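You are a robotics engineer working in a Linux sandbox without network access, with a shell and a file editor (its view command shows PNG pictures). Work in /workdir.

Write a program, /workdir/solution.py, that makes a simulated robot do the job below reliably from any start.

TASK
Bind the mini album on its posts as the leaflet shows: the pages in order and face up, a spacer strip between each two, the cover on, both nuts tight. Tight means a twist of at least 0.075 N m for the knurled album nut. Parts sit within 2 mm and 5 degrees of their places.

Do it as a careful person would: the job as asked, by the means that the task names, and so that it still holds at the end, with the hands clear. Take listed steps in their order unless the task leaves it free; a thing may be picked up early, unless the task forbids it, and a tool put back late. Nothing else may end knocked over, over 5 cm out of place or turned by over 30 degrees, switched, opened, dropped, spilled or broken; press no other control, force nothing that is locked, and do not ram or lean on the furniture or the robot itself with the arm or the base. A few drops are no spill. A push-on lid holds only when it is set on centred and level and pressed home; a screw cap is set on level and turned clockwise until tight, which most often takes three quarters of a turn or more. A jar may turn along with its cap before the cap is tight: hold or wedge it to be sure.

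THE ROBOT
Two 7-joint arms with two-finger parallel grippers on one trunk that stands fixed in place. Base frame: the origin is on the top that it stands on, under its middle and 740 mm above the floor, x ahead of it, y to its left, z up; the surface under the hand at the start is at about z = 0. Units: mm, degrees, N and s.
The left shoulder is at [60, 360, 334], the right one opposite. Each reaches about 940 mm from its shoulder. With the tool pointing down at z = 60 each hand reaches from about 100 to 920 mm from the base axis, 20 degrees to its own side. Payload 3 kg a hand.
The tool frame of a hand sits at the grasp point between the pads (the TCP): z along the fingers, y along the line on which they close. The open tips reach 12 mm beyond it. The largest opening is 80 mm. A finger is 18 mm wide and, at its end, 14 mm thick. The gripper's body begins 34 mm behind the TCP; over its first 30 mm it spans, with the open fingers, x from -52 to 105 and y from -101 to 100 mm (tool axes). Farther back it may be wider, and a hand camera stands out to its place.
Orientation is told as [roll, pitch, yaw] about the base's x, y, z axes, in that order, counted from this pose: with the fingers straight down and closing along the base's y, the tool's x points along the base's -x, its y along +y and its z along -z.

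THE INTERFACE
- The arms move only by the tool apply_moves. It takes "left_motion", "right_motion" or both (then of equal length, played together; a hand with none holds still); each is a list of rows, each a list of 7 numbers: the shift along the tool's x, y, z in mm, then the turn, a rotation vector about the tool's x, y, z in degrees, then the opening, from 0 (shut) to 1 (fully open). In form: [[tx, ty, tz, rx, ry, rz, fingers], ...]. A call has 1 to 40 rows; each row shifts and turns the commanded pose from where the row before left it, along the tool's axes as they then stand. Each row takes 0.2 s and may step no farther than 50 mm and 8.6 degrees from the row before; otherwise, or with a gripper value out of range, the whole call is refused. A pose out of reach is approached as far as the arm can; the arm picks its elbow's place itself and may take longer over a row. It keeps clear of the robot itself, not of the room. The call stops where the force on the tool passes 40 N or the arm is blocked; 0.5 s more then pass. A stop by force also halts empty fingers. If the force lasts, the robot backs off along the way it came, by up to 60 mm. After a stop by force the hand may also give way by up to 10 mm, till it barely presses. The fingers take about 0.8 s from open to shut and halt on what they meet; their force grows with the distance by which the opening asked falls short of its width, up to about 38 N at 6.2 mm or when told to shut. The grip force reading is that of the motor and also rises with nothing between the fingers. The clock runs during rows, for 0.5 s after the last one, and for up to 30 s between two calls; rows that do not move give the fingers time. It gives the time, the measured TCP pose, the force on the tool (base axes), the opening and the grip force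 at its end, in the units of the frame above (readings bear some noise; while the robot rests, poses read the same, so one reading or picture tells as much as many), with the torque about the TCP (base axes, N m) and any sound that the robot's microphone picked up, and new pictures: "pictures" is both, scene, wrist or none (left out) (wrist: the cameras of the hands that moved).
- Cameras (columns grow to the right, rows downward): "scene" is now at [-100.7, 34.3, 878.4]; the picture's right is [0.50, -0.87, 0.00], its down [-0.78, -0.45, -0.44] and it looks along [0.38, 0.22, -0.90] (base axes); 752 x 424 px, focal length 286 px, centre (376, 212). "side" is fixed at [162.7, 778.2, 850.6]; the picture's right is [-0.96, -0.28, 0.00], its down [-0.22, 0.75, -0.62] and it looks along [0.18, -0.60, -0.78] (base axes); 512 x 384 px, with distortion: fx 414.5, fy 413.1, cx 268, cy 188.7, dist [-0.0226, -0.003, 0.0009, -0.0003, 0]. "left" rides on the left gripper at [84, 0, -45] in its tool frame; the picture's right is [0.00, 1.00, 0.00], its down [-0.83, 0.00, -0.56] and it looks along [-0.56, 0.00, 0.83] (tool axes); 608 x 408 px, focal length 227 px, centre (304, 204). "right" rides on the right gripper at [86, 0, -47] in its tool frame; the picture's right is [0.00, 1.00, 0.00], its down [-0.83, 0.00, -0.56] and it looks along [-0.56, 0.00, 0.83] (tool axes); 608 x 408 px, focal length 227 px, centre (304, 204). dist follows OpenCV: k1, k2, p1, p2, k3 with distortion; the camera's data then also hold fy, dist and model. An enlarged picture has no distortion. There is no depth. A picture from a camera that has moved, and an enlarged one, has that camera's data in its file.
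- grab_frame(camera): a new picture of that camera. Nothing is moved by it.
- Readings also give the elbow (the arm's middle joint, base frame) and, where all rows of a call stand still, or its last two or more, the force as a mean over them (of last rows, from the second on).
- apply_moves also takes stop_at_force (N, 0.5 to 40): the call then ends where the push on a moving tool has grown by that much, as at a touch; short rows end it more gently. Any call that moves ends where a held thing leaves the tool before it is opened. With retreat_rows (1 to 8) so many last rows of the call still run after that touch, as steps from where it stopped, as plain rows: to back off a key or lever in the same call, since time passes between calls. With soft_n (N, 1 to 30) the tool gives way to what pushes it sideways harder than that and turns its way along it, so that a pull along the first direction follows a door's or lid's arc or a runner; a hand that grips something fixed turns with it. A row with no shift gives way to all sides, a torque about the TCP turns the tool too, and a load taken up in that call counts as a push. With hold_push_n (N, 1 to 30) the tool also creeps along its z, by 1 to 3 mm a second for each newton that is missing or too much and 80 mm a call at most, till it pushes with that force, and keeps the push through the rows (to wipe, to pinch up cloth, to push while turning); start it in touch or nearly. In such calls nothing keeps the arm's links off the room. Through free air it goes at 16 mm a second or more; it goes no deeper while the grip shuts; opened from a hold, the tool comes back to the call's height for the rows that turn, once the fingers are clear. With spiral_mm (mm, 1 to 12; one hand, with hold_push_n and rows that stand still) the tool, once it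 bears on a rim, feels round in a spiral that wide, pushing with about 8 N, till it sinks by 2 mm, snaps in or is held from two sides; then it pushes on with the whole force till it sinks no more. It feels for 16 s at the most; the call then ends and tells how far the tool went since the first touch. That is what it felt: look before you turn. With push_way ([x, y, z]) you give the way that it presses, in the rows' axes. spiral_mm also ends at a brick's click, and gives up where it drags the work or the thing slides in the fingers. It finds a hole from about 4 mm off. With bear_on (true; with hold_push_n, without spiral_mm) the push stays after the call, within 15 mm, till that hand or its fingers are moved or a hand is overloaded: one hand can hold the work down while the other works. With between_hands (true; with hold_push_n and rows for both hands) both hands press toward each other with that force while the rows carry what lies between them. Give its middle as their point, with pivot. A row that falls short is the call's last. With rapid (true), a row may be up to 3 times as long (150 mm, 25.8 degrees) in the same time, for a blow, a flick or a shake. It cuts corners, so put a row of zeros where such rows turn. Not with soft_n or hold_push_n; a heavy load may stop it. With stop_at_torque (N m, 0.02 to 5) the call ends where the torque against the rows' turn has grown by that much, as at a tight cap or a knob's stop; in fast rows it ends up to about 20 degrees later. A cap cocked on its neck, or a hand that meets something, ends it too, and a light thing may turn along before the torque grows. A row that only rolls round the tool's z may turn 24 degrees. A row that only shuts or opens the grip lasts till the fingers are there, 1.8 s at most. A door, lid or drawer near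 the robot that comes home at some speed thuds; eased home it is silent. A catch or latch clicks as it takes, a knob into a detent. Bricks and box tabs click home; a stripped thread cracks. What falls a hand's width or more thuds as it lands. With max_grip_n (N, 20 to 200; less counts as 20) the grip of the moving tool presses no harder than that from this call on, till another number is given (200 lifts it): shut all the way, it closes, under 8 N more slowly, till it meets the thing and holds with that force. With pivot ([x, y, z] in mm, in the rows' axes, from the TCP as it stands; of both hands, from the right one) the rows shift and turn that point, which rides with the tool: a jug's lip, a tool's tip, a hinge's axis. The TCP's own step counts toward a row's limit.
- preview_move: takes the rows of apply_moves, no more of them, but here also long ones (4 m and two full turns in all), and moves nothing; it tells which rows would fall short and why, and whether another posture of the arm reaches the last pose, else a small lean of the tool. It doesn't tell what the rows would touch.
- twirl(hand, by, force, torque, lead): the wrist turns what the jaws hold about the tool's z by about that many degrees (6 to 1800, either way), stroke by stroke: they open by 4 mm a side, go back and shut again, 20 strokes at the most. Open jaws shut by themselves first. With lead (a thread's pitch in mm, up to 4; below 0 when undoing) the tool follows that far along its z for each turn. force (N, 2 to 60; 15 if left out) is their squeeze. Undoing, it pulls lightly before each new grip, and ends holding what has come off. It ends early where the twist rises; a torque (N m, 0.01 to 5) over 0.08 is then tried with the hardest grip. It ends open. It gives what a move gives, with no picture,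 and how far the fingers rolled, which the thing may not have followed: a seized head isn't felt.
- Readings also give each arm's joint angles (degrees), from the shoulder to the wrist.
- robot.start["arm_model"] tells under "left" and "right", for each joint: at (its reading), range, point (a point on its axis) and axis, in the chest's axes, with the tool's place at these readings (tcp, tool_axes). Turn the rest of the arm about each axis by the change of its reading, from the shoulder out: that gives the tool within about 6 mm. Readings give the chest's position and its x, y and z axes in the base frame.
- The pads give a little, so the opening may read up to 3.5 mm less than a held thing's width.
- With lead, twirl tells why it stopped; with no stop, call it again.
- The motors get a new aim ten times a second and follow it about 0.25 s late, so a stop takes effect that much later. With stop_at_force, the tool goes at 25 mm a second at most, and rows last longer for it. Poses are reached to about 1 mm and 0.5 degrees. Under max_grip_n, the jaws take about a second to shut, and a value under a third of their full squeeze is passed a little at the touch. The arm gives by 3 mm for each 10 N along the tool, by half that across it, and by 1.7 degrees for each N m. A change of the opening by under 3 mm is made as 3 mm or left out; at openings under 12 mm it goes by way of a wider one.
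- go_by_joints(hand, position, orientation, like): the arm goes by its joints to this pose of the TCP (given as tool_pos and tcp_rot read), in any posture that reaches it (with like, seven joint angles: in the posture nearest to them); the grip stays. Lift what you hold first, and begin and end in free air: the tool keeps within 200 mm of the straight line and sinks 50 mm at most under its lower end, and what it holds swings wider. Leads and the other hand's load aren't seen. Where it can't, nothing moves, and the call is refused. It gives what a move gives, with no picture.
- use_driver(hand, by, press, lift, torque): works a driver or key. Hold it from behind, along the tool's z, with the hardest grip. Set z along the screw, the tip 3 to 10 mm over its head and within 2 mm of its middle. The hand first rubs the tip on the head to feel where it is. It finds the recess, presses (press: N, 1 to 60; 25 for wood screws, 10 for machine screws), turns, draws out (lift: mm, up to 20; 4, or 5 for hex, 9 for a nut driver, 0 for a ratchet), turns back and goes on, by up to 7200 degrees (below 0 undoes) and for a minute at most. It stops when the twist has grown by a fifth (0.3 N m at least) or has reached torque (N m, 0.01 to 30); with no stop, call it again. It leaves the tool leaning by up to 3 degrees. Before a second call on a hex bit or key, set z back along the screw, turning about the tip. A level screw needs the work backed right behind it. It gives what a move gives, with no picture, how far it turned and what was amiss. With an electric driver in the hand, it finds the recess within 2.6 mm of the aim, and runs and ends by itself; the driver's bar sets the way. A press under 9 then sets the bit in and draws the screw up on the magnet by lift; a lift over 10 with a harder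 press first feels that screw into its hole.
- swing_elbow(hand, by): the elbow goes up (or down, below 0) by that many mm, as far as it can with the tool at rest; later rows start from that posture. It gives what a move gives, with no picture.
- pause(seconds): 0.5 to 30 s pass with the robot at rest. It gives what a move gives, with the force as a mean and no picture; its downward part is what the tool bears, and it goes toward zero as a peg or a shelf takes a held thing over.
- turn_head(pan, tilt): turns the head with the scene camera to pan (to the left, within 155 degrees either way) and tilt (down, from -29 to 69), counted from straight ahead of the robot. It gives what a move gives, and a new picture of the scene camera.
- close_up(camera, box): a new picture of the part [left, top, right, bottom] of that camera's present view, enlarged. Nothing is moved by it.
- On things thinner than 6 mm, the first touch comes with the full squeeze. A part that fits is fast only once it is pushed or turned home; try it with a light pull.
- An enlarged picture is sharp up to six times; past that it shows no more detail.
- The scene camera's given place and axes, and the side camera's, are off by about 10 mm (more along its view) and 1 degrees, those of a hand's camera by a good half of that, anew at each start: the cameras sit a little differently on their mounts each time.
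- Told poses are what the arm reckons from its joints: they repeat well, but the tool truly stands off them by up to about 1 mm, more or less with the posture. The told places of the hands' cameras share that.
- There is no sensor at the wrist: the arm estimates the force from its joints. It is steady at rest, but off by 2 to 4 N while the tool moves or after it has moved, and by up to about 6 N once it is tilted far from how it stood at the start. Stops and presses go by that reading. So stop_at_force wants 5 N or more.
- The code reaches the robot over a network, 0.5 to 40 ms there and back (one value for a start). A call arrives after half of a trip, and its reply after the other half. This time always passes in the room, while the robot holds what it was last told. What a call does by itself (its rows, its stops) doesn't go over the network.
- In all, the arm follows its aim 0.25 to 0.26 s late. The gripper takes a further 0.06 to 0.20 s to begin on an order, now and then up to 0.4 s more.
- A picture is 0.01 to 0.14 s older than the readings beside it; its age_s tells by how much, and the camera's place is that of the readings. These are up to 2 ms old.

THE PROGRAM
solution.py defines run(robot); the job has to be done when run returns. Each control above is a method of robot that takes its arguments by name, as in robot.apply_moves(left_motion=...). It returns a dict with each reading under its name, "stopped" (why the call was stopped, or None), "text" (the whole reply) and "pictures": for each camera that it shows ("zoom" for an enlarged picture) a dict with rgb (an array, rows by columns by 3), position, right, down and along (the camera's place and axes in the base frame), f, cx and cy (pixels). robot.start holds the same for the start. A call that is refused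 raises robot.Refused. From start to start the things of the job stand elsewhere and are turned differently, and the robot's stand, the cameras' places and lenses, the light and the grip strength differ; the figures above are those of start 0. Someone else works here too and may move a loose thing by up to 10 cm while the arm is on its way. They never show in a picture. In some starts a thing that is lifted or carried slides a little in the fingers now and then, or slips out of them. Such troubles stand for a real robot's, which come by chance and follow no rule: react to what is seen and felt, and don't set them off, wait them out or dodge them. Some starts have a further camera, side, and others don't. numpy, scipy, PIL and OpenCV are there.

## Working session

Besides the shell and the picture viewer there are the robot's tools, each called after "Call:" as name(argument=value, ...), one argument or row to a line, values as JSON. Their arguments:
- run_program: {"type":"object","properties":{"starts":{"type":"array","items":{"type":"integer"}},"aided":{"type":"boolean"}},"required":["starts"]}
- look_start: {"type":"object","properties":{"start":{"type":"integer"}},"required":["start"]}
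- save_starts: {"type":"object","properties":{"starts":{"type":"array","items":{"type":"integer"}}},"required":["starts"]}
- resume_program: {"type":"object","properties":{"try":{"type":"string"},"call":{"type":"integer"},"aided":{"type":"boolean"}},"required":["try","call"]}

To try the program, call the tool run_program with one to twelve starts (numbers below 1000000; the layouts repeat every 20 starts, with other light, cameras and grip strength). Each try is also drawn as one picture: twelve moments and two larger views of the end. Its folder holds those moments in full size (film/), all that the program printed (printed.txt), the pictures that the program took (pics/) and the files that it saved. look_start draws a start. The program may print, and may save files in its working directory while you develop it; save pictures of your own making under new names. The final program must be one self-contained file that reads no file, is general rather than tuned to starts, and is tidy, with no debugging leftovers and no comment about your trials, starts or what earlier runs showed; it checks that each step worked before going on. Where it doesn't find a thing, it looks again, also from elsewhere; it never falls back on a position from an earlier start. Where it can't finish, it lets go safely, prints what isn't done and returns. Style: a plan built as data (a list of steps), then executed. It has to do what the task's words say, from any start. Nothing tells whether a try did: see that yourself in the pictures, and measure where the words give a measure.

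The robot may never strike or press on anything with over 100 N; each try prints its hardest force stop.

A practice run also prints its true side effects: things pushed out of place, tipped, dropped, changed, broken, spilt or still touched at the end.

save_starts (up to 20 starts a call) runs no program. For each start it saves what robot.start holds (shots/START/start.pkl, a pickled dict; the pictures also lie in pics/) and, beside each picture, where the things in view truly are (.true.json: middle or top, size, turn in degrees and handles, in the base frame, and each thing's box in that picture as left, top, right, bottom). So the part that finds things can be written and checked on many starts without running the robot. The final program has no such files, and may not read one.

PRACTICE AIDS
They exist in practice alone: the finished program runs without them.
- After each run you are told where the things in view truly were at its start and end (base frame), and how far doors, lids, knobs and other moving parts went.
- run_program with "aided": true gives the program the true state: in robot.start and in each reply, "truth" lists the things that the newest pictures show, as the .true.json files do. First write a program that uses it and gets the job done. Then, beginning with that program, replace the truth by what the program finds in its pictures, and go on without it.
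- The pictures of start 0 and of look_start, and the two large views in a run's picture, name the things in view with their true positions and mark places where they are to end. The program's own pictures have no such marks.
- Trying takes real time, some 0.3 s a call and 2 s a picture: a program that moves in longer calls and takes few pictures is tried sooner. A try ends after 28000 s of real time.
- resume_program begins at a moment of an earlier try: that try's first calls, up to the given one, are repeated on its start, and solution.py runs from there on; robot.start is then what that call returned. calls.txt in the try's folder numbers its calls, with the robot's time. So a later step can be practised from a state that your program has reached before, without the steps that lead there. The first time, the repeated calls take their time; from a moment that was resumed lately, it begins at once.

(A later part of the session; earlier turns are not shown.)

Call:
resume_program(
  try="027_start159",
  call=840,
  aided=true,
)

```text
start 159: the program ran to its end; ended at 1225 s after 98 calls; force stops 0; side effects: none; picture: runs/028_start159/film.png
truly, at the start (base frame, mm): blue album page middle [290.0, -120.0, 18.0], turned -90.0 degrees; spacer strip middle [285.0, 365.0, 16.0], turned 0.0 degrees; pink album page middle [205.0, 260.0, 18.0], turned -90.0 degrees; spacer strip middle [285.0, -225.0, 16.0], turned 0.0 degrees; green album page middle [375.0, 260.0, 18.0], turned -90.0 degrees; spacer strip middle [285.0, 415.0, 16.0], turned 0.0 degrees; yellow album page middle [205.0, -120.0, 18.0], turned -90.0 degrees; spacer strip middle [285.0, -275.0, 16.0], turned 0.0 degrees; purple album page middle [290.0, 260.0, 16.0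], turned -90.0 degrees; rose-print album cover middle [375.0, -120.0, 16.0], turned -90.0 degrees; knurled album nut middle [330.0, 110.0, 12.0], turned -90.0 degrees; knurled album nut middle [330.0, 30.0, 12.0], turned -90.0 degrees; mini album leaflet middle [563.0, 53.0, 133.0], turned -90.0 degrees; keepsake lid middle [540.0, -550.0, 19.0], turned -90.0 degrees; grey craft board middle [300.0, 70.0, 7.0], turned -90.0 degrees; keepsake box middle [295.0, -550.0, 24.0], turned -90.0 degrees
truly, at the end (base frame, mm): blue album page middle [229.0, 69.0, 15.0], turned -90.0 degrees; spacer strip middle [247.0, 70.0, 37.0], turned -90.0 degrees; pink album page middle [229.0, 70.0, 22.0], turned -90.0 degrees; spacer strip middle [247.0, 70.0, 23.0], turned 90.0 degrees; green album page middle [229.0, 70.0, 29.0], turned -90.0 degrees; spacer strip middle [247.0, 70.0, 30.0], turned 90.0 degrees; yellow album page middle [229.0, 70.0, 36.0], turned -90.0 degrees; spacer strip middle [247.0, 70.0, 16.0], turned 90.0 degrees; purple album page middle [229.0, 70.0, 41.0], turned -90.0 degrees; rose-print album cover middle [229.0, 70.0, 44.0], turned -90.0 degrees; knurled album nut middle [248.0, 30.0, 53.0], turned -127.0 degrees; knurled album nut middle [248.0, 110.0, 53.0], turned -127.0 degrees; album back with posts middle [229.0, 70.0, 30.0], turned -90.0 degrees; grey craft board middle [300.0, 70.0, 7.0], turned -90.0 degrees; mini album leaflet middle [563.0, 53.0, 133.0], turned -90.0 degrees; napkin middle [499.0, 685.0, 25.0], its own corners [[529.0, 777.0, 2.0], [477.0, 719.0, 10.0], [518.0, 568.0, 0.0], [569.0, 594.0, 48.0]], 18% lying open
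nut [([248.0, 110.0, 53.0], -135.0)] open twist 0.11
  clockwise zero -0.03 [(98.2, 0.05, -135.0), (96.1, -0.01, -135.0), (94.0, 0.04, -135.0), (92.3, 0.01, -135.0), (90.2, 0.04, -135.0), (88.2, 0.24, -135.0)]
  anticlockwise zero 0.04 [(89.7, -0.25, -135.0), (91.6, -0.22, -134.0), (93.6, -0.1, -133.0), (95.8, -0.18, -130.0), (97.6, -0.28, -129.0), (99.6, -0.27, -127.0)]
nut [([249.0, 30.0, 53.0], -134.0)] open twist 0.08
  clockwise zero 0.16 [(97.8, 0.0, -135.0), (96.1, -0.21, -135.0), (93.8, -0.24, -135.0), (91.8, -0.16, -135.0), (90.2, -0.11, -135.0), (88.2, 0.0, -135.0)]
  anticlockwise zero 0.12 [(89.3, -0.27, -135.0), (91.5, -0.17, -134.0), (93.5, -0.25, -132.0), (95.4, -0.27, -131.0), (97.4, -0.22, -129.0), (99.8, -0.25, -127.0)]
```

```bash
cd /workdir && cp solution.py dev/exp_028.py; cp dev/final_027.py solution.py; cat runs/028_start159/printed.txt | cut -c1-300
```

```text
nut [([248.0, 110.0, 53.0], -135.0)] open twist 0.11
  clockwise zero -0.03 [(98.2, 0.05, -135.0), (96.1, -0.01, -135.0), (94.0, 0.04, -135.0), (92.3, 0.01, -135.0), (90.2, 0.04, -135.0), (88.2, 0.24, -135.0)]
  anticlockwise zero 0.04 [(89.7, -0.25, -135.0), (91.6, -0.22, -134.0), (93.6, -0.1, -133.0), (95.8, -0.18, -130.0), (97.6, -0.28, -129.0), (99.6, -0.27, -127.0)]
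nut [([249.0, 30.0, 53.0], -134.0)] open twist 0.08
  clockwise zero 0.16 [(97.8, 0.0, -135.0), (96.1, -0.21, -135.0), (93.8, -0.24, -135.0), (91.8, -0.16, -135.0), (90.2, -0.11, -135.0), (88.2, 0.0, -135.0)]
  anticlockwise zero 0.12 [(89.3, -0.27, -135.0), (91.5, -0.17, -134.0), (93.5, -0.25, -132.0), (95.4, -0.27, -131.0), (97.4, -0.22, -129.0), (99.8, -0.25, -127.0)]
```

```bash
cd /workdir && cmp solution.py dev/final_027.py && echo same && tail -22 solution.py
```

```text
same
        Step("screw the first nut tight", Job.screw_on, (-1,)),
        Step("screw the second nut tight", Job.screw_on, (1,)),
        Step("make sure the first nut is still tight", Job.retighten, (-1,)),
        Step("clear the hands", Job.clear_hands, ()),
    ]


def run(robot):
    job, plan = Job(robot), build_plan()
    for number, step in enumerate(plan):
        print(f"Step {number + 1}: {step.what}")
        try:
            step.action(job, *step.arguments)
        except (Unfinished, Mishap, robot.Refused) as trouble:
            print("Stopped:", trouble)
            print("Not done:", "; ".join(step.what for step in plan[number:]))
            try:
                job.clear_hands()
            except (Unfinished, Mishap, robot.Refused) as trouble:
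                print("The hands could not be cleared:", trouble)
            return
    print("The album is bound.")
```

Call:
run_program(
  starts=[4160,5161,6162,7163,8164,9165,10167,11169,12178,13179,14188,15206],
)

```text
start 4160: the program ran to its end; ended at 1226 s after 840 calls; force stops 0; side effects: none; picture: runs/029_start4160/film.png
truly, at the start (base frame, mm): blue album page middle [340.0, -20.0, 18.0], turned -90.0 degrees; spacer strip middle [335.0, 465.0, 16.0], turned 0.0 degrees; pink album page middle [255.0, 360.0, 18.0], turned -90.0 degrees; spacer strip middle [335.0, -125.0, 16.0], turned 0.0 degrees; green album page middle [425.0, 360.0, 18.0], turned -90.0 degrees; spacer strip middle [335.0, 515.0, 16.0], turned 0.0 degrees; yellow album page middle [255.0, -20.0, 18.0], turned -90.0 degrees; spacer strip middle [335.0, -175.0, 16.0], turned 0.0 degrees; purple album page middle [340.0, 360.0, 16.0], turned -90.0 degrees; rose-print album cover middle [425.0, -20.0, 16.0], turned -90.0 degrees; knurled album nut middle [380.0, 210.0, 12.0], turned -90.0 degrees; knurled album nut middle [380.0, 130.0, 12.0], turned -90.0 degrees; mini album leaflet middle [613.0, 295.0, 133.0], turned -89.0 degrees; keepsake lid middle [590.0, -450.0, 19.0], turned -90.0 degrees; grey craft board middle [350.0, 170.0, 7.0], turned -90.0 degrees; keepsake box middle [345.0, -450.0, 24.0], turned -90.0 degrees
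truly, at the end (base frame, mm): blue album page middle [280.0, 170.0, 15.0], turned -89.0 degrees; spacer strip middle [298.0, 170.0, 30.0], turned 91.0 degrees; pink album page middle [280.0, 170.0, 22.0], turned -89.0 degrees; spacer strip middle [298.0, 170.0, 16.0], turned 91.0 degrees; green album page middle [280.0, 169.0, 29.0], turned -89.0 degrees; spacer strip middle [298.0, 170.0, 23.0], turned 91.0 degrees; yellow album page middle [280.0, 170.0, 36.0], turned -89.0 degrees; spacer strip middle [299.0, 170.0, 37.0], turned 91.0 degrees; purple album page middle [280.0, 170.0, 41.0], turned -89.0 degrees; rose-print album cover middle [280.0, 169.0, 44.0], turned -89.0 degrees; knurled album nut middle [298.0, 210.0, 53.0], turned -135.0 degrees; knurled album nut middle [299.0, 130.0, 53.0], turned -135.0 degrees; keepsake box middle [345.0, -450.0, 24.0], turned -90.0 degrees; napkin middle [549.0, 785.0, 25.0], its own corners [[580.0, 877.0, 2.0], [527.0, 819.0, 10.0], [568.0, 668.0, 0.0], [619.0, 694.0, 48.0]], 18% lying open; keepsake lid middle [590.0, -450.0, 19.0], turned -90.0 degrees
Step 1: draw the hands back
Step 2: find the board and the parts
Step 3: read the leaflet
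The leaflet's order: blue, pink, green, yellow, purple
Step 4: calibrate the right camera
Step 5: calibrate the left camera
Step 6: find the posts
Step 7: put on page 1
Step 8: put on spacer 1
Step 9: put on page 2
  Trying again: the pink slipped out of the fingers
Step 10: put on spacer 2
Step 11: put on page 3
Step 12: put on spacer 3
Step 13: put on page 4
Step 14: put on spacer 4
Step 15: put on page 5
Step 16: put on the cover
Step 17: screw the first nut tight
Step 18: screw the second nut tight
Step 19: make sure the first nut is still tight
Step 20: clear the hands
The album is bound.

start 5161: the program ran to its end; ended at 1177 s after 808 calls; force stops 0; side effects: none; picture: runs/029_start5161/film.png
truly, at the start (base frame, mm): blue album page middle [340.0, -20.0, 18.0], turned -90.0 degrees; spacer strip middle [335.0, 465.0, 16.0], turned 0.0 degrees; pink album page middle [255.0, 360.0, 18.0], turned -90.0 degrees; spacer strip middle [335.0, -125.0, 16.0], turned 0.0 degrees; green album page middle [425.0, 360.0, 18.0], turned -90.0 degrees; spacer strip middle [335.0, 515.0, 16.0], turned 0.0 degrees; yellow album page middle [255.0, -20.0, 18.0], turned -90.0 degrees; spacer strip middle [335.0, -175.0, 16.0], turned 0.0 degrees; purple album page middle [340.0, 360.0, 16.0], turned -90.0 degrees; rose-print album cover middle [425.0, -20.0, 16.0], turned -90.0 degrees; knurled album nut middle [380.0, 210.0, 12.0], turned -90.0 degrees; knurled album nut middle [365.0, 141.0, 12.0], turned 16.0 degrees; mini album leaflet middle [607.0, 152.0, 133.0], turned -90.0 degrees; keepsake lid middle [590.0, -450.0, 19.0], turned -90.0 degrees; grey craft board middle [350.0, 170.0, 7.0], turned -90.0 degrees; album back with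 posts middle [280.0, 170.0, 30.0], turned -90.0 degrees
truly, at the end (base frame, mm): blue album page middle [279.0, 170.0, 15.0], turned -90.0 degrees; spacer strip middle [298.0, 170.0, 16.0], turned 90.0 degrees; pink album page middle [279.0, 170.0, 22.0], turned -90.0 degrees; spacer strip middle [298.0, 170.0, 30.0], turned 90.0 degrees; green album page middle [279.0, 170.0, 29.0], turned -90.0 degrees; spacer strip middle [298.0, 170.0, 23.0], turned 90.0 degrees; yellow album page middle [279.0, 170.0, 36.0], turned -90.0 degrees; spacer strip middle [298.0, 170.0, 37.0], turned 90.0 degrees; purple album page middle [279.0, 170.0, 41.0], turned -90.0 degrees; rose-print album cover middle [280.0, 170.0, 44.0], turned -89.0 degrees; knurled album nut middle [298.0, 210.0, 53.0], turned -135.0 degrees; knurled album nut middle [298.0, 130.0, 53.0], turned 69.0 degrees; keepsake box middle [345.0, -450.0, 24.0], turned -90.0 degrees; napkin middle [549.0, 785.0, 25.0], its own corners [[579.0, 877.0, 2.0], [527.0, 819.0, 10.0], [568.0, 668.0, 0.0], [619.0, 694.0, 48.0]], 18% lying open; keepsake lid middle [590.0, -450.0, 19.0], turned -90.0 degrees
Step 1: draw the hands back
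Step 2: find the board and the parts
Step 3: read the leaflet
The leaflet's order: blue, pink, green, yellow, purple
Step 4: calibrate the right camera
Step 5: calibrate the left camera
Step 6: find the posts
Step 7: put on page 1
Step 8: put on spacer 1
Step 9: put on page 2
Step 10: put on spacer 2
Step 11: put on page 3
Step 12: put on spacer 3
Step 13: put on page 4
Step 14: put on spacer 4
Step 15: put on page 5
Step 16: put on the cover
Step 17: screw the first nut tight
Step 18: screw the second nut tight
Step 19: make sure the first nut is still tight
Step 20: clear the hands
The album is bound.

start 6162: the program ran to its end; ended at 1152 s after 799 calls; force stops 0; side effects: none; picture: runs/029_start6162/film.png
truly, at the start (base frame, mm): blue album page middle [340.0, -20.0, 18.0], turned -90.0 degrees; spacer strip middle [335.0, 465.0, 16.0], turned 0.0 degrees; pink album page middle [255.0, 360.0, 18.0], turned -90.0 degrees; spacer strip middle [335.0, -125.0, 16.0], turned 0.0 degrees; green album page middle [425.0, 360.0, 18.0], turned -90.0 degrees; spacer strip middle [335.0, 515.0, 16.0], turned 0.0 degrees; yellow album page middle [255.0, -20.0, 18.0], turned -90.0 degrees; spacer strip middle [335.0, -175.0, 16.0], turned 0.0 degrees; purple album page middle [340.0, 360.0, 16.0], turned -90.0 degrees; rose-print album cover middle [425.0, -20.0, 16.0], turned -90.0 degrees; knurled album nut middle [396.0, 220.0, 12.0], turned 76.0 degrees; knurled album nut middle [380.0, 130.0, 12.0], turned -90.0 degrees; mini album leaflet middle [619.0, 200.0, 133.0], turned -91.0 degrees; grey craft board middle [350.0, 170.0, 7.0], turned -90.0 degrees; album back with posts middle [280.0, 170.0, 30.0], turned -90.0 degrees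; keepsake lid middle [590.0, -450.0, 19.0], turned -90.0 degrees
truly, at the end (base frame, mm): blue album page middle [280.0, 170.0, 15.0], turned -90.0 degrees; spacer strip middle [298.0, 171.0, 23.0], turned 90.0 degrees; pink album page middle [280.0, 171.0, 22.0], turned -90.0 degrees; spacer strip middle [298.0, 171.0, 16.0], turned 90.0 degrees; green album page middle [280.0, 171.0, 29.0], turned -90.0 degrees; spacer strip middle [298.0, 171.0, 30.0], turned 90.0 degrees; yellow album page middle [280.0, 170.0, 36.0], turned -90.0 degrees; spacer strip middle [298.0, 171.0, 37.0], turned 90.0 degrees; purple album page middle [280.0, 170.0, 41.0], turned -90.0 degrees; rose-print album cover middle [280.0, 170.0, 44.0], turned -90.0 degrees; knurled album nut middle [298.0, 210.0, 53.0], turned 28.0 degrees; knurled album nut middle [298.0, 130.0, 53.0], turned -91.0 degrees; keepsake box middle [345.0, -450.0, 24.0], turned -90.0 degrees; napkin middle [549.0, 785.0, 25.0], its own corners [[580.0, 877.0, 2.0], [527.0, 819.0, 10.0], [568.0, 668.0, 0.0], [619.0, 694.0, 48.0]], 18% lying open; keepsake lid middle [590.0, -450.0, 19.0], turned -90.0 degrees
Step 1: draw the hands back
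Step 2: find the board and the parts
Step 3: read the leaflet
The leaflet's order: blue, pink, green, yellow, purple
Step 4: calibrate the right camera
Step 5: calibrate the left camera
Step 6: find the posts
Step 7: put on page 1
Step 8: put on spacer 1
Step 9: put on page 2
Step 10: put on spacer 2
Step 11: put on page 3
Step 12: put on spacer 3
Step 13: put on page 4
Step 14: put on spacer 4
Step 15: put on page 5
Step 16: put on the cover
Step 17: screw the first nut tight
  Trying again: the nut has shifted in the fingers
Step 18: screw the second nut tight
Step 19: make sure the first nut is still tight
Step 20: clear the hands
The album is bound.

start 7163: the program ran to its end; ended at 1147 s after 796 calls; force stops 0; side effects: none; picture: runs/029_start7163/film.png
truly, at the start (base frame, mm): blue album page middle [340.0, -20.0, 18.0], turned -90.0 degrees; spacer strip middle [335.0, 465.0, 16.0], turned 0.0 degrees; pink album page middle [255.0, 360.0, 18.0], turned -90.0 degrees; spacer strip middle [335.0, -125.0, 16.0], turned 0.0 degrees; green album page middle [425.0, 360.0, 18.0], turned -90.0 degrees; spacer strip middle [335.0, 515.0, 16.0], turned 0.0 degrees; yellow album page middle [255.0, -20.0, 18.0], turned -90.0 degrees; spacer strip middle [335.0, -175.0, 16.0], turned 0.0 degrees; purple album page middle [340.0, 360.0, 16.0], turned -90.0 degrees; rose-print album cover middle [425.0, -20.0, 16.0], turned -90.0 degrees; knurled album nut middle [369.0, 220.0, 12.0], turned -79.0 degrees; knurled album nut middle [380.0, 130.0, 12.0], turned -90.0 degrees; mini album leaflet middle [609.0, 228.0, 133.0], turned -90.0 degrees; keepsake lid middle [590.0, -450.0, 19.0], turned -90.0 degrees; grey craft board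 middle [350.0, 170.0, 7.0], turned -90.0 degrees; album back with posts middle [280.0, 170.0, 30.0], turned -90.0 degrees
truly, at the end (base frame, mm): blue album page middle [280.0, 171.0, 15.0], turned -89.0 degrees; spacer strip middle [298.0, 171.0, 23.0], turned 91.0 degrees; pink album page middle [280.0, 171.0, 22.0], turned -89.0 degrees; spacer strip middle [298.0, 171.0, 16.0], turned 91.0 degrees; green album page middle [280.0, 171.0, 29.0], turned -89.0 degrees; spacer strip middle [298.0, 170.0, 37.0], turned 91.0 degrees; yellow album page middle [280.0, 171.0, 36.0], turned -89.0 degrees; spacer strip middle [298.0, 171.0, 30.0], turned 91.0 degrees; purple album page middle [280.0, 171.0, 41.0], turned -90.0 degrees; rose-print album cover middle [280.0, 170.0, 44.0], turned -90.0 degrees; knurled album nut middle [298.0, 211.0, 53.0], turned -124.0 degrees; knurled album nut middle [298.0, 131.0, 53.0], turned -135.0 degrees; keepsake box middle [345.0, -450.0, 24.0], turned -90.0 degrees; napkin middle [549.0, 785.0, 25.0], its own corners [[579.0, 877.0, 2.0], [527.0, 819.0, 10.0], [568.0, 668.0, 0.0], [619.0, 694.0, 48.0]], 18% lying open; keepsake lid middle [590.0, -450.0, 19.0], turned -90.0 degrees
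Step 1: draw the hands back
Step 2: find the board and the parts
Step 3: read the leaflet
The leaflet's order: blue, pink, green, yellow, purple
Step 4: calibrate the right camera
Step 5: calibrate the left camera
Step 6: find the posts
Step 7: put on page 1
Step 8: put on spacer 1
Step 9: put on page 2
Step 10: put on spacer 2
Step 11: put on page 3
Step 12: put on spacer 3
Step 13: put on page 4
Step 14: put on spacer 4
Step 15: put on page 5
Step 16: put on the cover
Step 17: screw the first nut tight
Step 18: screw the second nut tight
Step 19: make sure the first nut is still tight
Step 20: clear the hands
The album is bound.

start 8164: the program ran to its end; ended at 1146 s after 803 calls; force stops 0; side effects: none; picture: runs/029_start8164/film.png
truly, at the start (base frame, mm): blue album page middle [340.0, -20.0, 18.0], turned -90.0 degrees; spacer strip middle [335.0, 465.0, 16.0], turned 0.0 degrees; pink album page middle [255.0, 360.0, 18.0], turned -90.0 degrees; spacer strip middle [335.0, -125.0, 16.0], turned 0.0 degrees; green album page middle [425.0, 360.0, 18.0], turned -90.0 degrees; spacer strip middle [335.0, 515.0, 16.0], turned 0.0 degrees; yellow album page middle [255.0, -20.0, 18.0], turned -90.0 degrees; spacer strip middle [335.0, -175.0, 16.0], turned 0.0 degrees; purple album page middle [340.0, 360.0, 16.0], turned -90.0 degrees; rose-print album cover middle [425.0, -20.0, 16.0], turned -90.0 degrees; knurled album nut middle [380.0, 210.0, 12.0], turned -90.0 degrees; knurled album nut middle [380.0, 130.0, 12.0], turned -90.0 degrees; mini album leaflet middle [609.0, 150.0, 133.0], turned -90.0 degrees; grey craft board middle [350.0, 170.0, 7.0], turned -90.0 degrees; keepsake lid middle [590.0, -450.0, 19.0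], turned -90.0 degrees; album back with posts middle [280.0, 170.0, 30.0], turned -90.0 degrees
truly, at the end (base frame, mm): blue album page middle [280.0, 171.0, 15.0], turned -89.0 degrees; spacer strip middle [299.0, 171.0, 16.0], turned 91.0 degrees; pink album page middle [280.0, 171.0, 22.0], turned -89.0 degrees; spacer strip middle [299.0, 171.0, 37.0], turned 91.0 degrees; green album page middle [280.0, 171.0, 29.0], turned -89.0 degrees; spacer strip middle [299.0, 171.0, 23.0], turned 91.0 degrees; yellow album page middle [280.0, 171.0, 36.0], turned -89.0 degrees; spacer strip middle [299.0, 171.0, 30.0], turned 91.0 degrees; purple album page middle [280.0, 171.0, 41.0], turned -89.0 degrees; rose-print album cover middle [280.0, 171.0, 44.0], turned -89.0 degrees; knurled album nut middle [298.0, 211.0, 53.0], turned -135.0 degrees; knurled album nut middle [299.0, 131.0, 53.0], turned -135.0 degrees; keepsake box middle [345.0, -450.0, 24.0], turned -90.0 degrees; napkin middle [549.0, 785.0, 25.0], its own corners [[580.0, 877.0, 2.0], [527.0, 819.0, 10.0], [568.0, 668.0, 0.0], [619.0, 694.0, 48.0]], 18% lying open; keepsake lid middle [590.0, -450.0, 19.0], turned -90.0 degrees
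Step 1: draw the hands back
Step 2: find the board and the parts
Step 3: read the leaflet
The leaflet's order: blue, pink, green, yellow, purple
Step 4: calibrate the right camera
Step 5: calibrate the left camera
Step 6: find the posts
Step 7: put on page 1
Step 8: put on spacer 1
Step 9: put on page 2
Step 10: put on spacer 2
Step 11: put on page 3
Step 12: put on spacer 3
Step 13: put on page 4
Step 14: put on spacer 4
Step 15: put on page 5
Step 16: put on the cover
Step 17: screw the first nut tight
Step 18: screw the second nut tight
Step 19: make sure the first nut is still tight
Step 20: clear the hands
The album is bound.

start 9165: the program ran to its end; ended at 1159 s after 861 calls; force stops 0; side effects: none; picture: runs/029_start9165/film.png
truly, at the start (base frame, mm): blue album page middle [340.0, -20.0, 18.0], turned -90.0 degrees; spacer strip middle [335.0, 465.0, 16.0], turned 0.0 degrees; pink album page middle [255.0, 360.0, 18.0], turned -90.0 degrees; spacer strip middle [335.0, -125.0, 16.0], turned 0.0 degrees; green album page middle [425.0, 360.0, 18.0], turned -90.0 degrees; spacer strip middle [335.0, 515.0, 16.0], turned 0.0 degrees; yellow album page middle [255.0, -20.0, 18.0], turned -90.0 degrees; spacer strip middle [335.0, -175.0, 16.0], turned 0.0 degrees; purple album page middle [340.0, 360.0, 16.0], turned -90.0 degrees; rose-print album cover middle [425.0, -20.0, 16.0], turned -90.0 degrees; knurled album nut middle [380.0, 210.0, 12.0], turned -90.0 degrees; knurled album nut middle [377.0, 111.0, 12.0], turned 14.0 degrees; mini album leaflet middle [618.0, 133.0, 133.0], turned -91.0 degrees; grey craft board middle [350.0, 170.0, 7.0], turned -90.0 degrees; album back with posts middle [280.0, 170.0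, 30.0], turned -90.0 degrees; keepsake lid middle [590.0, -450.0, 19.0], turned -90.0 degrees
truly, at the end (base frame, mm): blue album page middle [280.0, 170.0, 15.0], turned -90.0 degrees; spacer strip middle [299.0, 170.0, 23.0], turned 90.0 degrees; pink album page middle [280.0, 170.0, 22.0], turned -90.0 degrees; spacer strip middle [299.0, 170.0, 30.0], turned 90.0 degrees; green album page middle [280.0, 170.0, 29.0], turned -90.0 degrees; spacer strip middle [299.0, 170.0, 37.0], turned 90.0 degrees; yellow album page middle [280.0, 170.0, 36.0], turned -90.0 degrees; spacer strip middle [299.0, 170.0, 16.0], turned 90.0 degrees; purple album page middle [280.0, 170.0, 41.0], turned -90.0 degrees; rose-print album cover middle [280.0, 170.0, 44.0], turned -90.0 degrees; knurled album nut middle [299.0, 210.0, 53.0], turned -135.0 degrees; knurled album nut middle [298.0, 130.0, 53.0], turned -32.0 degrees; keepsake box middle [345.0, -450.0, 24.0], turned -90.0 degrees; napkin middle [549.0, 785.0, 25.0], its own corners [[579.0, 877.0, 2.0], [527.0, 819.0, 10.0], [568.0, 668.0, 0.0], [619.0, 694.0, 48.0]], 18% lying open; keepsake lid middle [590.0, -450.0, 19.0], turned -90.0 degrees
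Step 1: draw the hands back
Step 2: find the board and the parts
Step 3: read the leaflet
The leaflet's order: blue, pink, green, yellow, purple
Step 4: calibrate the right camera
Step 5: calibrate the left camera
Step 6: find the posts
Step 7: put on page 1
Step 8: put on spacer 1
Step 9: put on page 2
Step 10: put on spacer 2
Step 11: put on page 3
Step 12: put on spacer 3
Step 13: put on page 4
Step 14: put on spacer 4
Step 15: put on page 5
Step 16: put on the cover
Step 17: screw the first nut tight
Step 18: screw the second nut tight
Step 19: make sure the first nut is still tight
Step 20: clear the hands
The album is bound.

start 10167: the program ran to its end; ended at 1278 s after 951 calls; force stops 0; side effects: none; picture: runs/029_start10167/film.png
truly, at the start (base frame, mm): blue album page middle [340.0, -20.0, 18.0], turned -90.0 degrees; spacer strip middle [335.0, 465.0, 16.0], turned 0.0 degrees; pink album page middle [255.0, 360.0, 18.0], turned -90.0 degrees; spacer strip middle [335.0, -125.0, 16.0], turned 0.0 degrees; green album page middle [425.0, 360.0, 18.0], turned -90.0 degrees; spacer strip middle [335.0, 515.0, 16.0], turned 0.0 degrees; yellow album page middle [255.0, -20.0, 18.0], turned -90.0 degrees; spacer strip middle [335.0, -175.0, 16.0], turned 0.0 degrees; purple album page middle [340.0, 360.0, 16.0], turned -90.0 degrees; rose-print album cover middle [425.0, -20.0, 16.0], turned -90.0 degrees; knurled album nut middle [380.0, 210.0, 12.0], turned -90.0 degrees; knurled album nut middle [379.0, 140.0, 12.0], turned -105.0 degrees; mini album leaflet middle [613.0, 170.0, 133.0], turned -90.0 degrees; keepsake lid middle [590.0, -450.0, 19.0], turned -90.0 degrees; grey craft board middle [350.0, 170.0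, 7.0], turned -90.0 degrees; keepsake box middle [345.0, -450.0, 24.0], turned -90.0 degrees
truly, at the end (base frame, mm): blue album page middle [279.0, 170.0, 15.0], turned -90.0 degrees; spacer strip middle [298.0, 170.0, 16.0], turned 90.0 degrees; pink album page middle [279.0, 170.0, 22.0], turned -90.0 degrees; spacer strip middle [298.0, 170.0, 37.0], turned 91.0 degrees; green album page middle [280.0, 170.0, 29.0], turned -89.0 degrees; spacer strip middle [298.0, 170.0, 30.0], turned 91.0 degrees; yellow album page middle [280.0, 170.0, 36.0], turned -89.0 degrees; spacer strip middle [298.0, 170.0, 23.0], turned 90.0 degrees; purple album page middle [280.0, 170.0, 41.0], turned -90.0 degrees; rose-print album cover middle [280.0, 170.0, 44.0], turned -90.0 degrees; knurled album nut middle [298.0, 210.0, 53.0], turned -135.0 degrees; knurled album nut middle [298.0, 130.0, 53.0], turned -151.0 degrees; keepsake box middle [345.0, -450.0, 24.0], turned -90.0 degrees; napkin middle [549.0, 785.0, 25.0], its own corners [[579.0, 877.0, 2.0], [527.0, 819.0, 10.0], [568.0, 668.0, 0.0], [619.0, 694.0, 48.0]], 18% lying open; keepsake lid middle [590.0, -450.0, 19.0], turned -90.0 degrees
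Step 1: draw the hands back
Step 2: find the board and the parts
Step 3: read the leaflet
The leaflet's order: blue, pink, green, yellow, purple
Step 4: calibrate the right camera
Step 5: calibrate the left camera
Step 6: find the posts
Step 7: put on page 1
Step 8: put on spacer 1
  Trying again: the spacer slipped out of the fingers
Step 9: put on page 2
Step 10: put on spacer 2
Step 11: put on page 3
Step 12: put on spacer 3
Step 13: put on page 4
Step 14: put on spacer 4
Step 15: put on page 5
Step 16: put on the cover
Step 17: screw the first nut tight
Step 18: screw the second nut tight
Step 19: make sure the first nut is still tight
Step 20: clear the hands
The album is bound.

start 11169: the program ran to its end; ended at 1269 s after 842 calls; force stops 0; side effects: none; picture: runs/029_start11169/film.png
truly, at the start (base frame, mm): blue album page middle [340.0, -20.0, 18.0], turned -90.0 degrees; spacer strip middle [335.0, 465.0, 16.0], turned 0.0 degrees; pink album page middle [255.0, 360.0, 18.0], turned -90.0 degrees; spacer strip middle [335.0, -125.0, 16.0], turned 0.0 degrees; green album page middle [425.0, 360.0, 18.0], turned -90.0 degrees; spacer strip middle [335.0, 515.0, 16.0], turned 0.0 degrees; yellow album page middle [255.0, -20.0, 18.0], turned -90.0 degrees; spacer strip middle [335.0, -175.0, 16.0], turned 0.0 degrees; purple album page middle [340.0, 360.0, 16.0], turned -90.0 degrees; rose-print album cover middle [425.0, -20.0, 16.0], turned -90.0 degrees; knurled album nut middle [380.0, 210.0, 12.0], turned -90.0 degrees; knurled album nut middle [373.0, 140.0, 12.0], turned -72.0 degrees; mini album leaflet middle [620.0, 170.0, 133.0], turned -90.0 degrees; keepsake lid middle [590.0, -450.0, 19.0], turned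 -90.0 degrees; grey craft board middle [350.0, 170.0, 7.0], turned -90.0 degrees; keepsake box middle [345.0, -450.0, 24.0], turned -90.0 degrees
truly, at the end (base frame, mm): blue album page middle [280.0, 170.0, 15.0], turned -89.0 degrees; spacer strip middle [299.0, 170.0, 23.0], turned 91.0 degrees; pink album page middle [280.0, 170.0, 22.0], turned -89.0 degrees; spacer strip middle [299.0, 170.0, 16.0], turned 91.0 degrees; green album page middle [280.0, 170.0, 29.0], turned -89.0 degrees; spacer strip middle [299.0, 171.0, 30.0], turned 91.0 degrees; yellow album page middle [280.0, 170.0, 36.0], turned -89.0 degrees; spacer strip middle [299.0, 171.0, 37.0], turned 91.0 degrees; purple album page middle [280.0, 171.0, 41.0], turned -89.0 degrees; rose-print album cover middle [280.0, 171.0, 44.0], turned -90.0 degrees; knurled album nut middle [299.0, 211.0, 53.0], turned 112.0 degrees; knurled album nut middle [299.0, 131.0, 53.0], turned -119.0 degrees; keepsake box middle [345.0, -450.0, 24.0], turned -90.0 degrees; napkin middle [549.0, 785.0, 25.0], its own corners [[579.0, 877.0, 2.0], [527.0, 819.0, 10.0], [568.0, 668.0, 0.0], [619.0, 694.0, 48.0]], 18% lying open; keepsake lid middle [590.0, -450.0, 19.0], turned -90.0 degrees
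Step 1: draw the hands back
Step 2: find the board and the parts
Step 3: read the leaflet
The leaflet's order: blue, pink, green, yellow, purple
Step 4: calibrate the right camera
Step 5: calibrate the left camera
Step 6: find the posts
Step 7: put on page 1
Step 8: put on spacer 1
Step 9: put on page 2
Step 10: put on spacer 2
Step 11: put on page 3
Step 12: put on spacer 3
Step 13: put on page 4
Step 14: put on spacer 4
Step 15: put on page 5
Step 16: put on the cover
Step 17: screw the first nut tight
Step 18: screw the second nut tight
Step 19: make sure the first nut is still tight
Step 20: clear the hands
The album is bound.

start 12178: the program ran to its end; ended at 1275 s after 926 calls; force stops 0; side effects: none; picture: runs/029_start12178/film.png
truly, at the start (base frame, mm): blue album page middle [290.0, 30.0, 18.0], turned -90.0 degrees; spacer strip middle [285.0, 515.0, 16.0], turned 0.0 degrees; pink album page middle [205.0, 410.0, 18.0], turned -90.0 degrees; spacer strip middle [285.0, -75.0, 16.0], turned 0.0 degrees; green album page middle [375.0, 410.0, 18.0], turned -90.0 degrees; spacer strip middle [285.0, 565.0, 16.0], turned 0.0 degrees; yellow album page middle [205.0, 30.0, 18.0], turned -90.0 degrees; spacer strip middle [285.0, -125.0, 16.0], turned 0.0 degrees; purple album page middle [290.0, 410.0, 16.0], turned -90.0 degrees; rose-print album cover middle [375.0, 30.0, 16.0], turned -90.0 degrees; knurled album nut middle [330.0, 260.0, 12.0], turned -90.0 degrees; knurled album nut middle [330.0, 180.0, 12.0], turned -90.0 degrees; mini album leaflet middle [570.0, 223.0, 133.0], turned -89.0 degrees; grey craft board middle [300.0, 220.0, 7.0], turned -90.0 degrees; keepsake lid middle [540.0, -400.0, 19.0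], turned -90.0 degrees; album back with posts middle [230.0, 220.0, 30.0], turned -90.0 degrees
truly, at the end (base frame, mm): blue album page middle [230.0, 221.0, 15.0], turned -90.0 degrees; spacer strip middle [248.0, 221.0, 16.0], turned 90.0 degrees; pink album page middle [230.0, 221.0, 22.0], turned -90.0 degrees; spacer strip middle [248.0, 221.0, 30.0], turned 90.0 degrees; green album page middle [230.0, 221.0, 29.0], turned -90.0 degrees; spacer strip middle [248.0, 221.0, 23.0], turned 90.0 degrees; yellow album page middle [230.0, 221.0, 36.0], turned -90.0 degrees; spacer strip middle [248.0, 221.0, 37.0], turned 90.0 degrees; purple album page middle [230.0, 221.0, 41.0], turned -89.0 degrees; rose-print album cover middle [230.0, 221.0, 44.0], turned -89.0 degrees; knurled album nut middle [248.0, 261.0, 53.0], turned -135.0 degrees; knurled album nut middle [249.0, 181.0, 53.0], turned -135.0 degrees; keepsake box middle [295.0, -400.0, 24.0], turned -90.0 degrees; napkin middle [499.0, 835.0, 25.0], its own corners [[530.0, 927.0, 2.0], [477.0, 869.0, 10.0], [518.0, 718.0, 0.0], [569.0, 744.0, 48.0]], 18% lying open; keepsake lid middle [540.0, -400.0, 19.0], turned -90.0 degrees
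Step 1: draw the hands back
Step 2: find the board and the parts
Step 3: read the leaflet
The leaflet's order: blue, pink, green, yellow, purple
Step 4: calibrate the right camera
Step 5: calibrate the left camera
Step 6: find the posts
Step 7: put on page 1
Step 8: put on spacer 1
Step 9: put on page 2
Step 10: put on spacer 2
Step 11: put on page 3
Step 12: put on spacer 3
Step 13: put on page 4
Step 14: put on spacer 4
Step 15: put on page 5
Step 16: put on the cover
Step 17: screw the first nut tight
Step 18: screw the second nut tight
Step 19: make sure the first nut is still tight
Step 20: clear the hands
The album is bound.

start 13179: the program ran to its end; ended at 1092 s after 794 calls; force stops 0; side effects: none; picture: runs/029_start13179/film.png
truly, at the start (base frame, mm): blue album page middle [290.0, -120.0, 18.0], turned -90.0 degrees; spacer strip middle [285.0, 365.0, 16.0], turned 0.0 degrees; pink album page middle [205.0, 260.0, 18.0], turned -90.0 degrees; spacer strip middle [285.0, -225.0, 16.0], turned 0.0 degrees; green album page middle [375.0, 260.0, 18.0], turned -90.0 degrees; spacer strip middle [285.0, 415.0, 16.0], turned 0.0 degrees; yellow album page middle [205.0, -120.0, 18.0], turned -90.0 degrees; spacer strip middle [285.0, -275.0, 16.0], turned 0.0 degrees; purple album page middle [290.0, 260.0, 16.0], turned -90.0 degrees; rose-print album cover middle [375.0, -120.0, 16.0], turned -90.0 degrees; knurled album nut middle [330.0, 110.0, 12.0], turned -90.0 degrees; knurled album nut middle [330.0, 30.0, 12.0], turned -90.0 degrees; mini album leaflet middle [563.0, 53.0, 133.0], turned -90.0 degrees; keepsake lid middle [540.0, -550.0, 19.0], turned -90.0 degrees; keepsake box middle [295.0, -550.0, 24.0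], turned -90.0 degrees; grey craft board middle [300.0, 70.0, 7.0], turned -90.0 degrees
truly, at the end (base frame, mm): blue album page middle [228.0, 71.0, 15.0], turned -90.0 degrees; spacer strip middle [247.0, 71.0, 23.0], turned 90.0 degrees; pink album page middle [228.0, 71.0, 22.0], turned -90.0 degrees; spacer strip middle [247.0, 71.0, 37.0], turned 90.0 degrees; green album page middle [228.0, 71.0, 29.0], turned -90.0 degrees; spacer strip middle [247.0, 71.0, 16.0], turned 90.0 degrees; yellow album page middle [228.0, 71.0, 36.0], turned -90.0 degrees; spacer strip middle [247.0, 71.0, 30.0], turned 90.0 degrees; purple album page middle [228.0, 71.0, 41.0], turned -90.0 degrees; rose-print album cover middle [229.0, 71.0, 44.0], turned -90.0 degrees; knurled album nut middle [247.0, 31.0, 53.0], turned -90.0 degrees; knurled album nut middle [248.0, 111.0, 53.0], turned -135.0 degrees; keepsake box middle [295.0, -550.0, 24.0], turned -90.0 degrees; napkin middle [499.0, 685.0, 25.0], its own corners [[529.0, 777.0, 2.0], [477.0, 719.0, 10.0], [518.0, 568.0, 0.0], [569.0, 594.0, 48.0]], 18% lying open; keepsake lid middle [540.0, -550.0, 19.0], turned -90.0 degrees
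Step 1: draw the hands back
Step 2: find the board and the parts
Step 3: read the leaflet
The leaflet's order: blue, pink, green, yellow, purple
Step 4: calibrate the right camera
Step 5: calibrate the left camera
Step 6: find the posts
Step 7: put on page 1
Step 8: put on spacer 1
Step 9: put on page 2
Step 10: put on spacer 2
Step 11: put on page 3
Step 12: put on spacer 3
Step 13: put on page 4
Step 14: put on spacer 4
Step 15: put on page 5
Step 16: put on the cover
Step 17: screw the first nut tight
Step 18: screw the second nut tight
Step 19: make sure the first nut is still tight
Step 20: clear the hands
The album is bound.

start 14188: the program ran to its end; ended at 1259 s after 866 calls; force stops 0; side effects: none; picture: runs/029_start14188/film.png
truly, at the start (base frame, mm): blue album page middle [340.0, 80.0, 18.0], turned -90.0 degrees; spacer strip middle [335.0, 565.0, 16.0], turned 0.0 degrees; pink album page middle [255.0, 460.0, 18.0], turned -90.0 degrees; spacer strip middle [335.0, -25.0, 16.0], turned 0.0 degrees; green album page middle [425.0, 460.0, 18.0], turned -90.0 degrees; spacer strip middle [335.0, 615.0, 16.0], turned 0.0 degrees; yellow album page middle [255.0, 80.0, 18.0], turned -90.0 degrees; spacer strip middle [335.0, -75.0, 16.0], turned 0.0 degrees; purple album page middle [340.0, 460.0, 16.0], turned -90.0 degrees; rose-print album cover middle [425.0, 80.0, 16.0], turned -90.0 degrees; knurled album nut middle [367.0, 316.0, 12.0], turned -117.0 degrees; knurled album nut middle [380.0, 230.0, 12.0], turned -90.0 degrees; mini album leaflet middle [612.0, 253.0, 133.0], turned -90.0 degrees; grey craft board middle [350.0, 270.0, 7.0], turned -90.0 degrees; album back with posts middle [280.0, 270.0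, 30.0], turned -90.0 degrees; keepsake lid middle [590.0, -350.0, 19.0], turned -90.0 degrees
truly, at the end (base frame, mm): blue album page middle [280.0, 271.0, 15.0], turned -90.0 degrees; spacer strip middle [299.0, 271.0, 30.0], turned 90.0 degrees; pink album page middle [280.0, 271.0, 22.0], turned -90.0 degrees; spacer strip middle [299.0, 270.0, 16.0], turned 90.0 degrees; green album page middle [280.0, 271.0, 29.0], turned -90.0 degrees; spacer strip middle [299.0, 270.0, 37.0], turned 90.0 degrees; yellow album page middle [280.0, 271.0, 36.0], turned -90.0 degrees; spacer strip middle [299.0, 271.0, 23.0], turned 90.0 degrees; purple album page middle [281.0, 270.0, 41.0], turned -90.0 degrees; rose-print album cover middle [281.0, 271.0, 44.0], turned -90.0 degrees; knurled album nut middle [299.0, 231.0, 53.0], turned -117.0 degrees; knurled album nut middle [299.0, 311.0, 53.0], turned -135.0 degrees; keepsake box middle [345.0, -350.0, 24.0], turned -90.0 degrees; napkin middle [549.0, 885.0, 25.0], its own corners [[580.0, 977.0, 2.0], [527.0, 919.0, 10.0], [568.0, 768.0, 0.0], [619.0, 794.0, 48.0]], 18% lying open
Step 1: draw the hands back
Step 2: find the board and the parts
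Step 3: read the leaflet
The leaflet's order: blue, pink, green, yellow, purple
Step 4: calibrate the right camera
Step 5: calibrate the left camera
Step 6: find the posts
Step 7: put on page 1
Step 8: put on spacer 1
Step 9: put on page 2
Step 10: put on spacer 2
Step 11: put on page 3
Step 12: put on spacer 3
Step 13: put on page 4
Step 14: put on spacer 4
Step 15: put on page 5
Step 16: put on the cover
Step 17: screw the first nut tight
Step 18: screw the second nut tight
Step 19: make sure the first nut is still tight
Step 20: clear the hands
The album is bound.

start 15206: the program ran to its end; ended at 1567 s after 912 calls; force stops 1, the hardest at 40 N; side effects: none; picture: runs/029_start15206/film.png
truly, at the start (base frame, mm): blue album page middle [290.0, 80.0, 18.0], turned -90.0 degrees; spacer strip middle [285.0, 565.0, 16.0], turned 0.0 degrees; pink album page middle [205.0, 460.0, 18.0], turned -90.0 degrees; spacer strip middle [285.0, -25.0, 16.0], turned 0.0 degrees; green album page middle [375.0, 460.0, 18.0], turned -90.0 degrees; spacer strip middle [285.0, 615.0, 16.0], turned 0.0 degrees; yellow album page middle [205.0, 80.0, 18.0], turned -90.0 degrees; spacer strip middle [285.0, -75.0, 16.0], turned 0.0 degrees; purple album page middle [290.0, 460.0, 16.0], turned -90.0 degrees; rose-print album cover middle [375.0, 80.0, 16.0], turned -90.0 degrees; knurled album nut middle [330.0, 310.0, 12.0], turned -90.0 degrees; knurled album nut middle [330.0, 230.0, 12.0], turned -90.0 degrees; mini album leaflet middle [564.0, 252.0, 133.0], turned -92.0 degrees; grey craft board middle [300.0, 270.0, 7.0], turned -90.0 degrees; album back with posts middle [230.0, 270.0, 30.0], turned -90.0 degrees
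truly, at the end (base frame, mm): blue album page middle [230.0, 270.0, 15.0], turned -89.0 degrees; spacer strip middle [249.0, 270.0, 16.0], turned 91.0 degrees; pink album page middle [230.0, 270.0, 22.0], turned -89.0 degrees; spacer strip middle [249.0, 270.0, 23.0], turned 91.0 degrees; green album page middle [230.0, 270.0, 29.0], turned -89.0 degrees; spacer strip middle [249.0, 270.0, 37.0], turned 91.0 degrees; yellow album page middle [230.0, 270.0, 36.0], turned -89.0 degrees; spacer strip middle [249.0, 270.0, 30.0], turned 91.0 degrees; purple album page middle [231.0, 270.0, 41.0], turned -90.0 degrees; rose-print album cover middle [231.0, 270.0, 44.0], turned -90.0 degrees; knurled album nut middle [249.0, 230.0, 53.0], turned -135.0 degrees; knurled album nut middle [249.0, 310.0, 53.0], turned -65.0 degrees; keepsake box middle [295.0, -350.0, 24.0], turned -90.0 degrees; napkin middle [499.0, 885.0, 25.0], its own corners [[529.0, 977.0, 2.0], [477.0, 919.0, 10.0], [518.0, 768.0, 0.0], [569.0, 794.0, 48.0]], 18% lying open
Step 1: draw the hands back
Step 2: find the board and the parts
Step 3: read the leaflet
The leaflet's order: blue, pink, green, yellow, purple
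Step 4: calibrate the right camera
Step 5: calibrate the left camera
Step 6: find the posts
Step 7: put on page 1
Step 8: put on spacer 1
Step 9: put on page 2
Step 10: put on spacer 2
Step 11: put on page 3
Step 12: put on spacer 3
Step 13: put on page 4
Step 14: put on spacer 4
Step 15: put on page 5
Step 16: put on the cover
Step 17: screw the first nut tight
Step 18: screw the second nut tight
Step 19: make sure the first nut is still tight
Step 20: clear the hands
The album is bound.
```

```bash
cd /workdir && cmp solution.py dev/final_027.py && echo same && wc solution.py && ls && ls -d */*15206* 2>/dev/null; find . -maxdepth 3 -name '*15206*' | head
```

```text
same
 1699  9526 80396 solution.py
build.sh
dev
pics
runs
shots
solution.py
src
src_017
src_018
src_019
src_020
src_021
src_022
src_023
start0
runs/029_start15206
./runs/029_start15206
```

```bash
cd /workdir/runs/029_start15206 && ls && cat printed.txt | head -50 && grep -n -i -E 'stop|force' calls.txt | head -30; wc -l calls.txt; head -5 calls.txt
```

```text
calls.txt
film
film.png
pics
printed.txt
solution.py
Step 1: draw the hands back
Step 2: find the board and the parts
Step 3: read the leaflet
The leaflet's order: blue, pink, green, yellow, purple
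Step 4: calibrate the right camera
Step 5: calibrate the left camera
Step 6: find the posts
Step 7: put on page 1
Step 8: put on spacer 1
Step 9: put on page 2
Step 10: put on spacer 2
Step 11: put on page 3
Step 12: put on spacer 3
Step 13: put on page 4
Step 14: put on spacer 4
Step 15: put on page 5
Step 16: put on the cover
Step 17: screw the first nut tight
Step 18: screw the second nut tight
Step 19: make sure the first nut is still tight
Step 20: clear the hands
The album is bound.
912 calls.txt
1 1.2 s apply_moves
2 2.7 s apply_moves
3 4.4 s go_by_joints
4 4.4 s preview_move
5 6.1 s apply_moves
```

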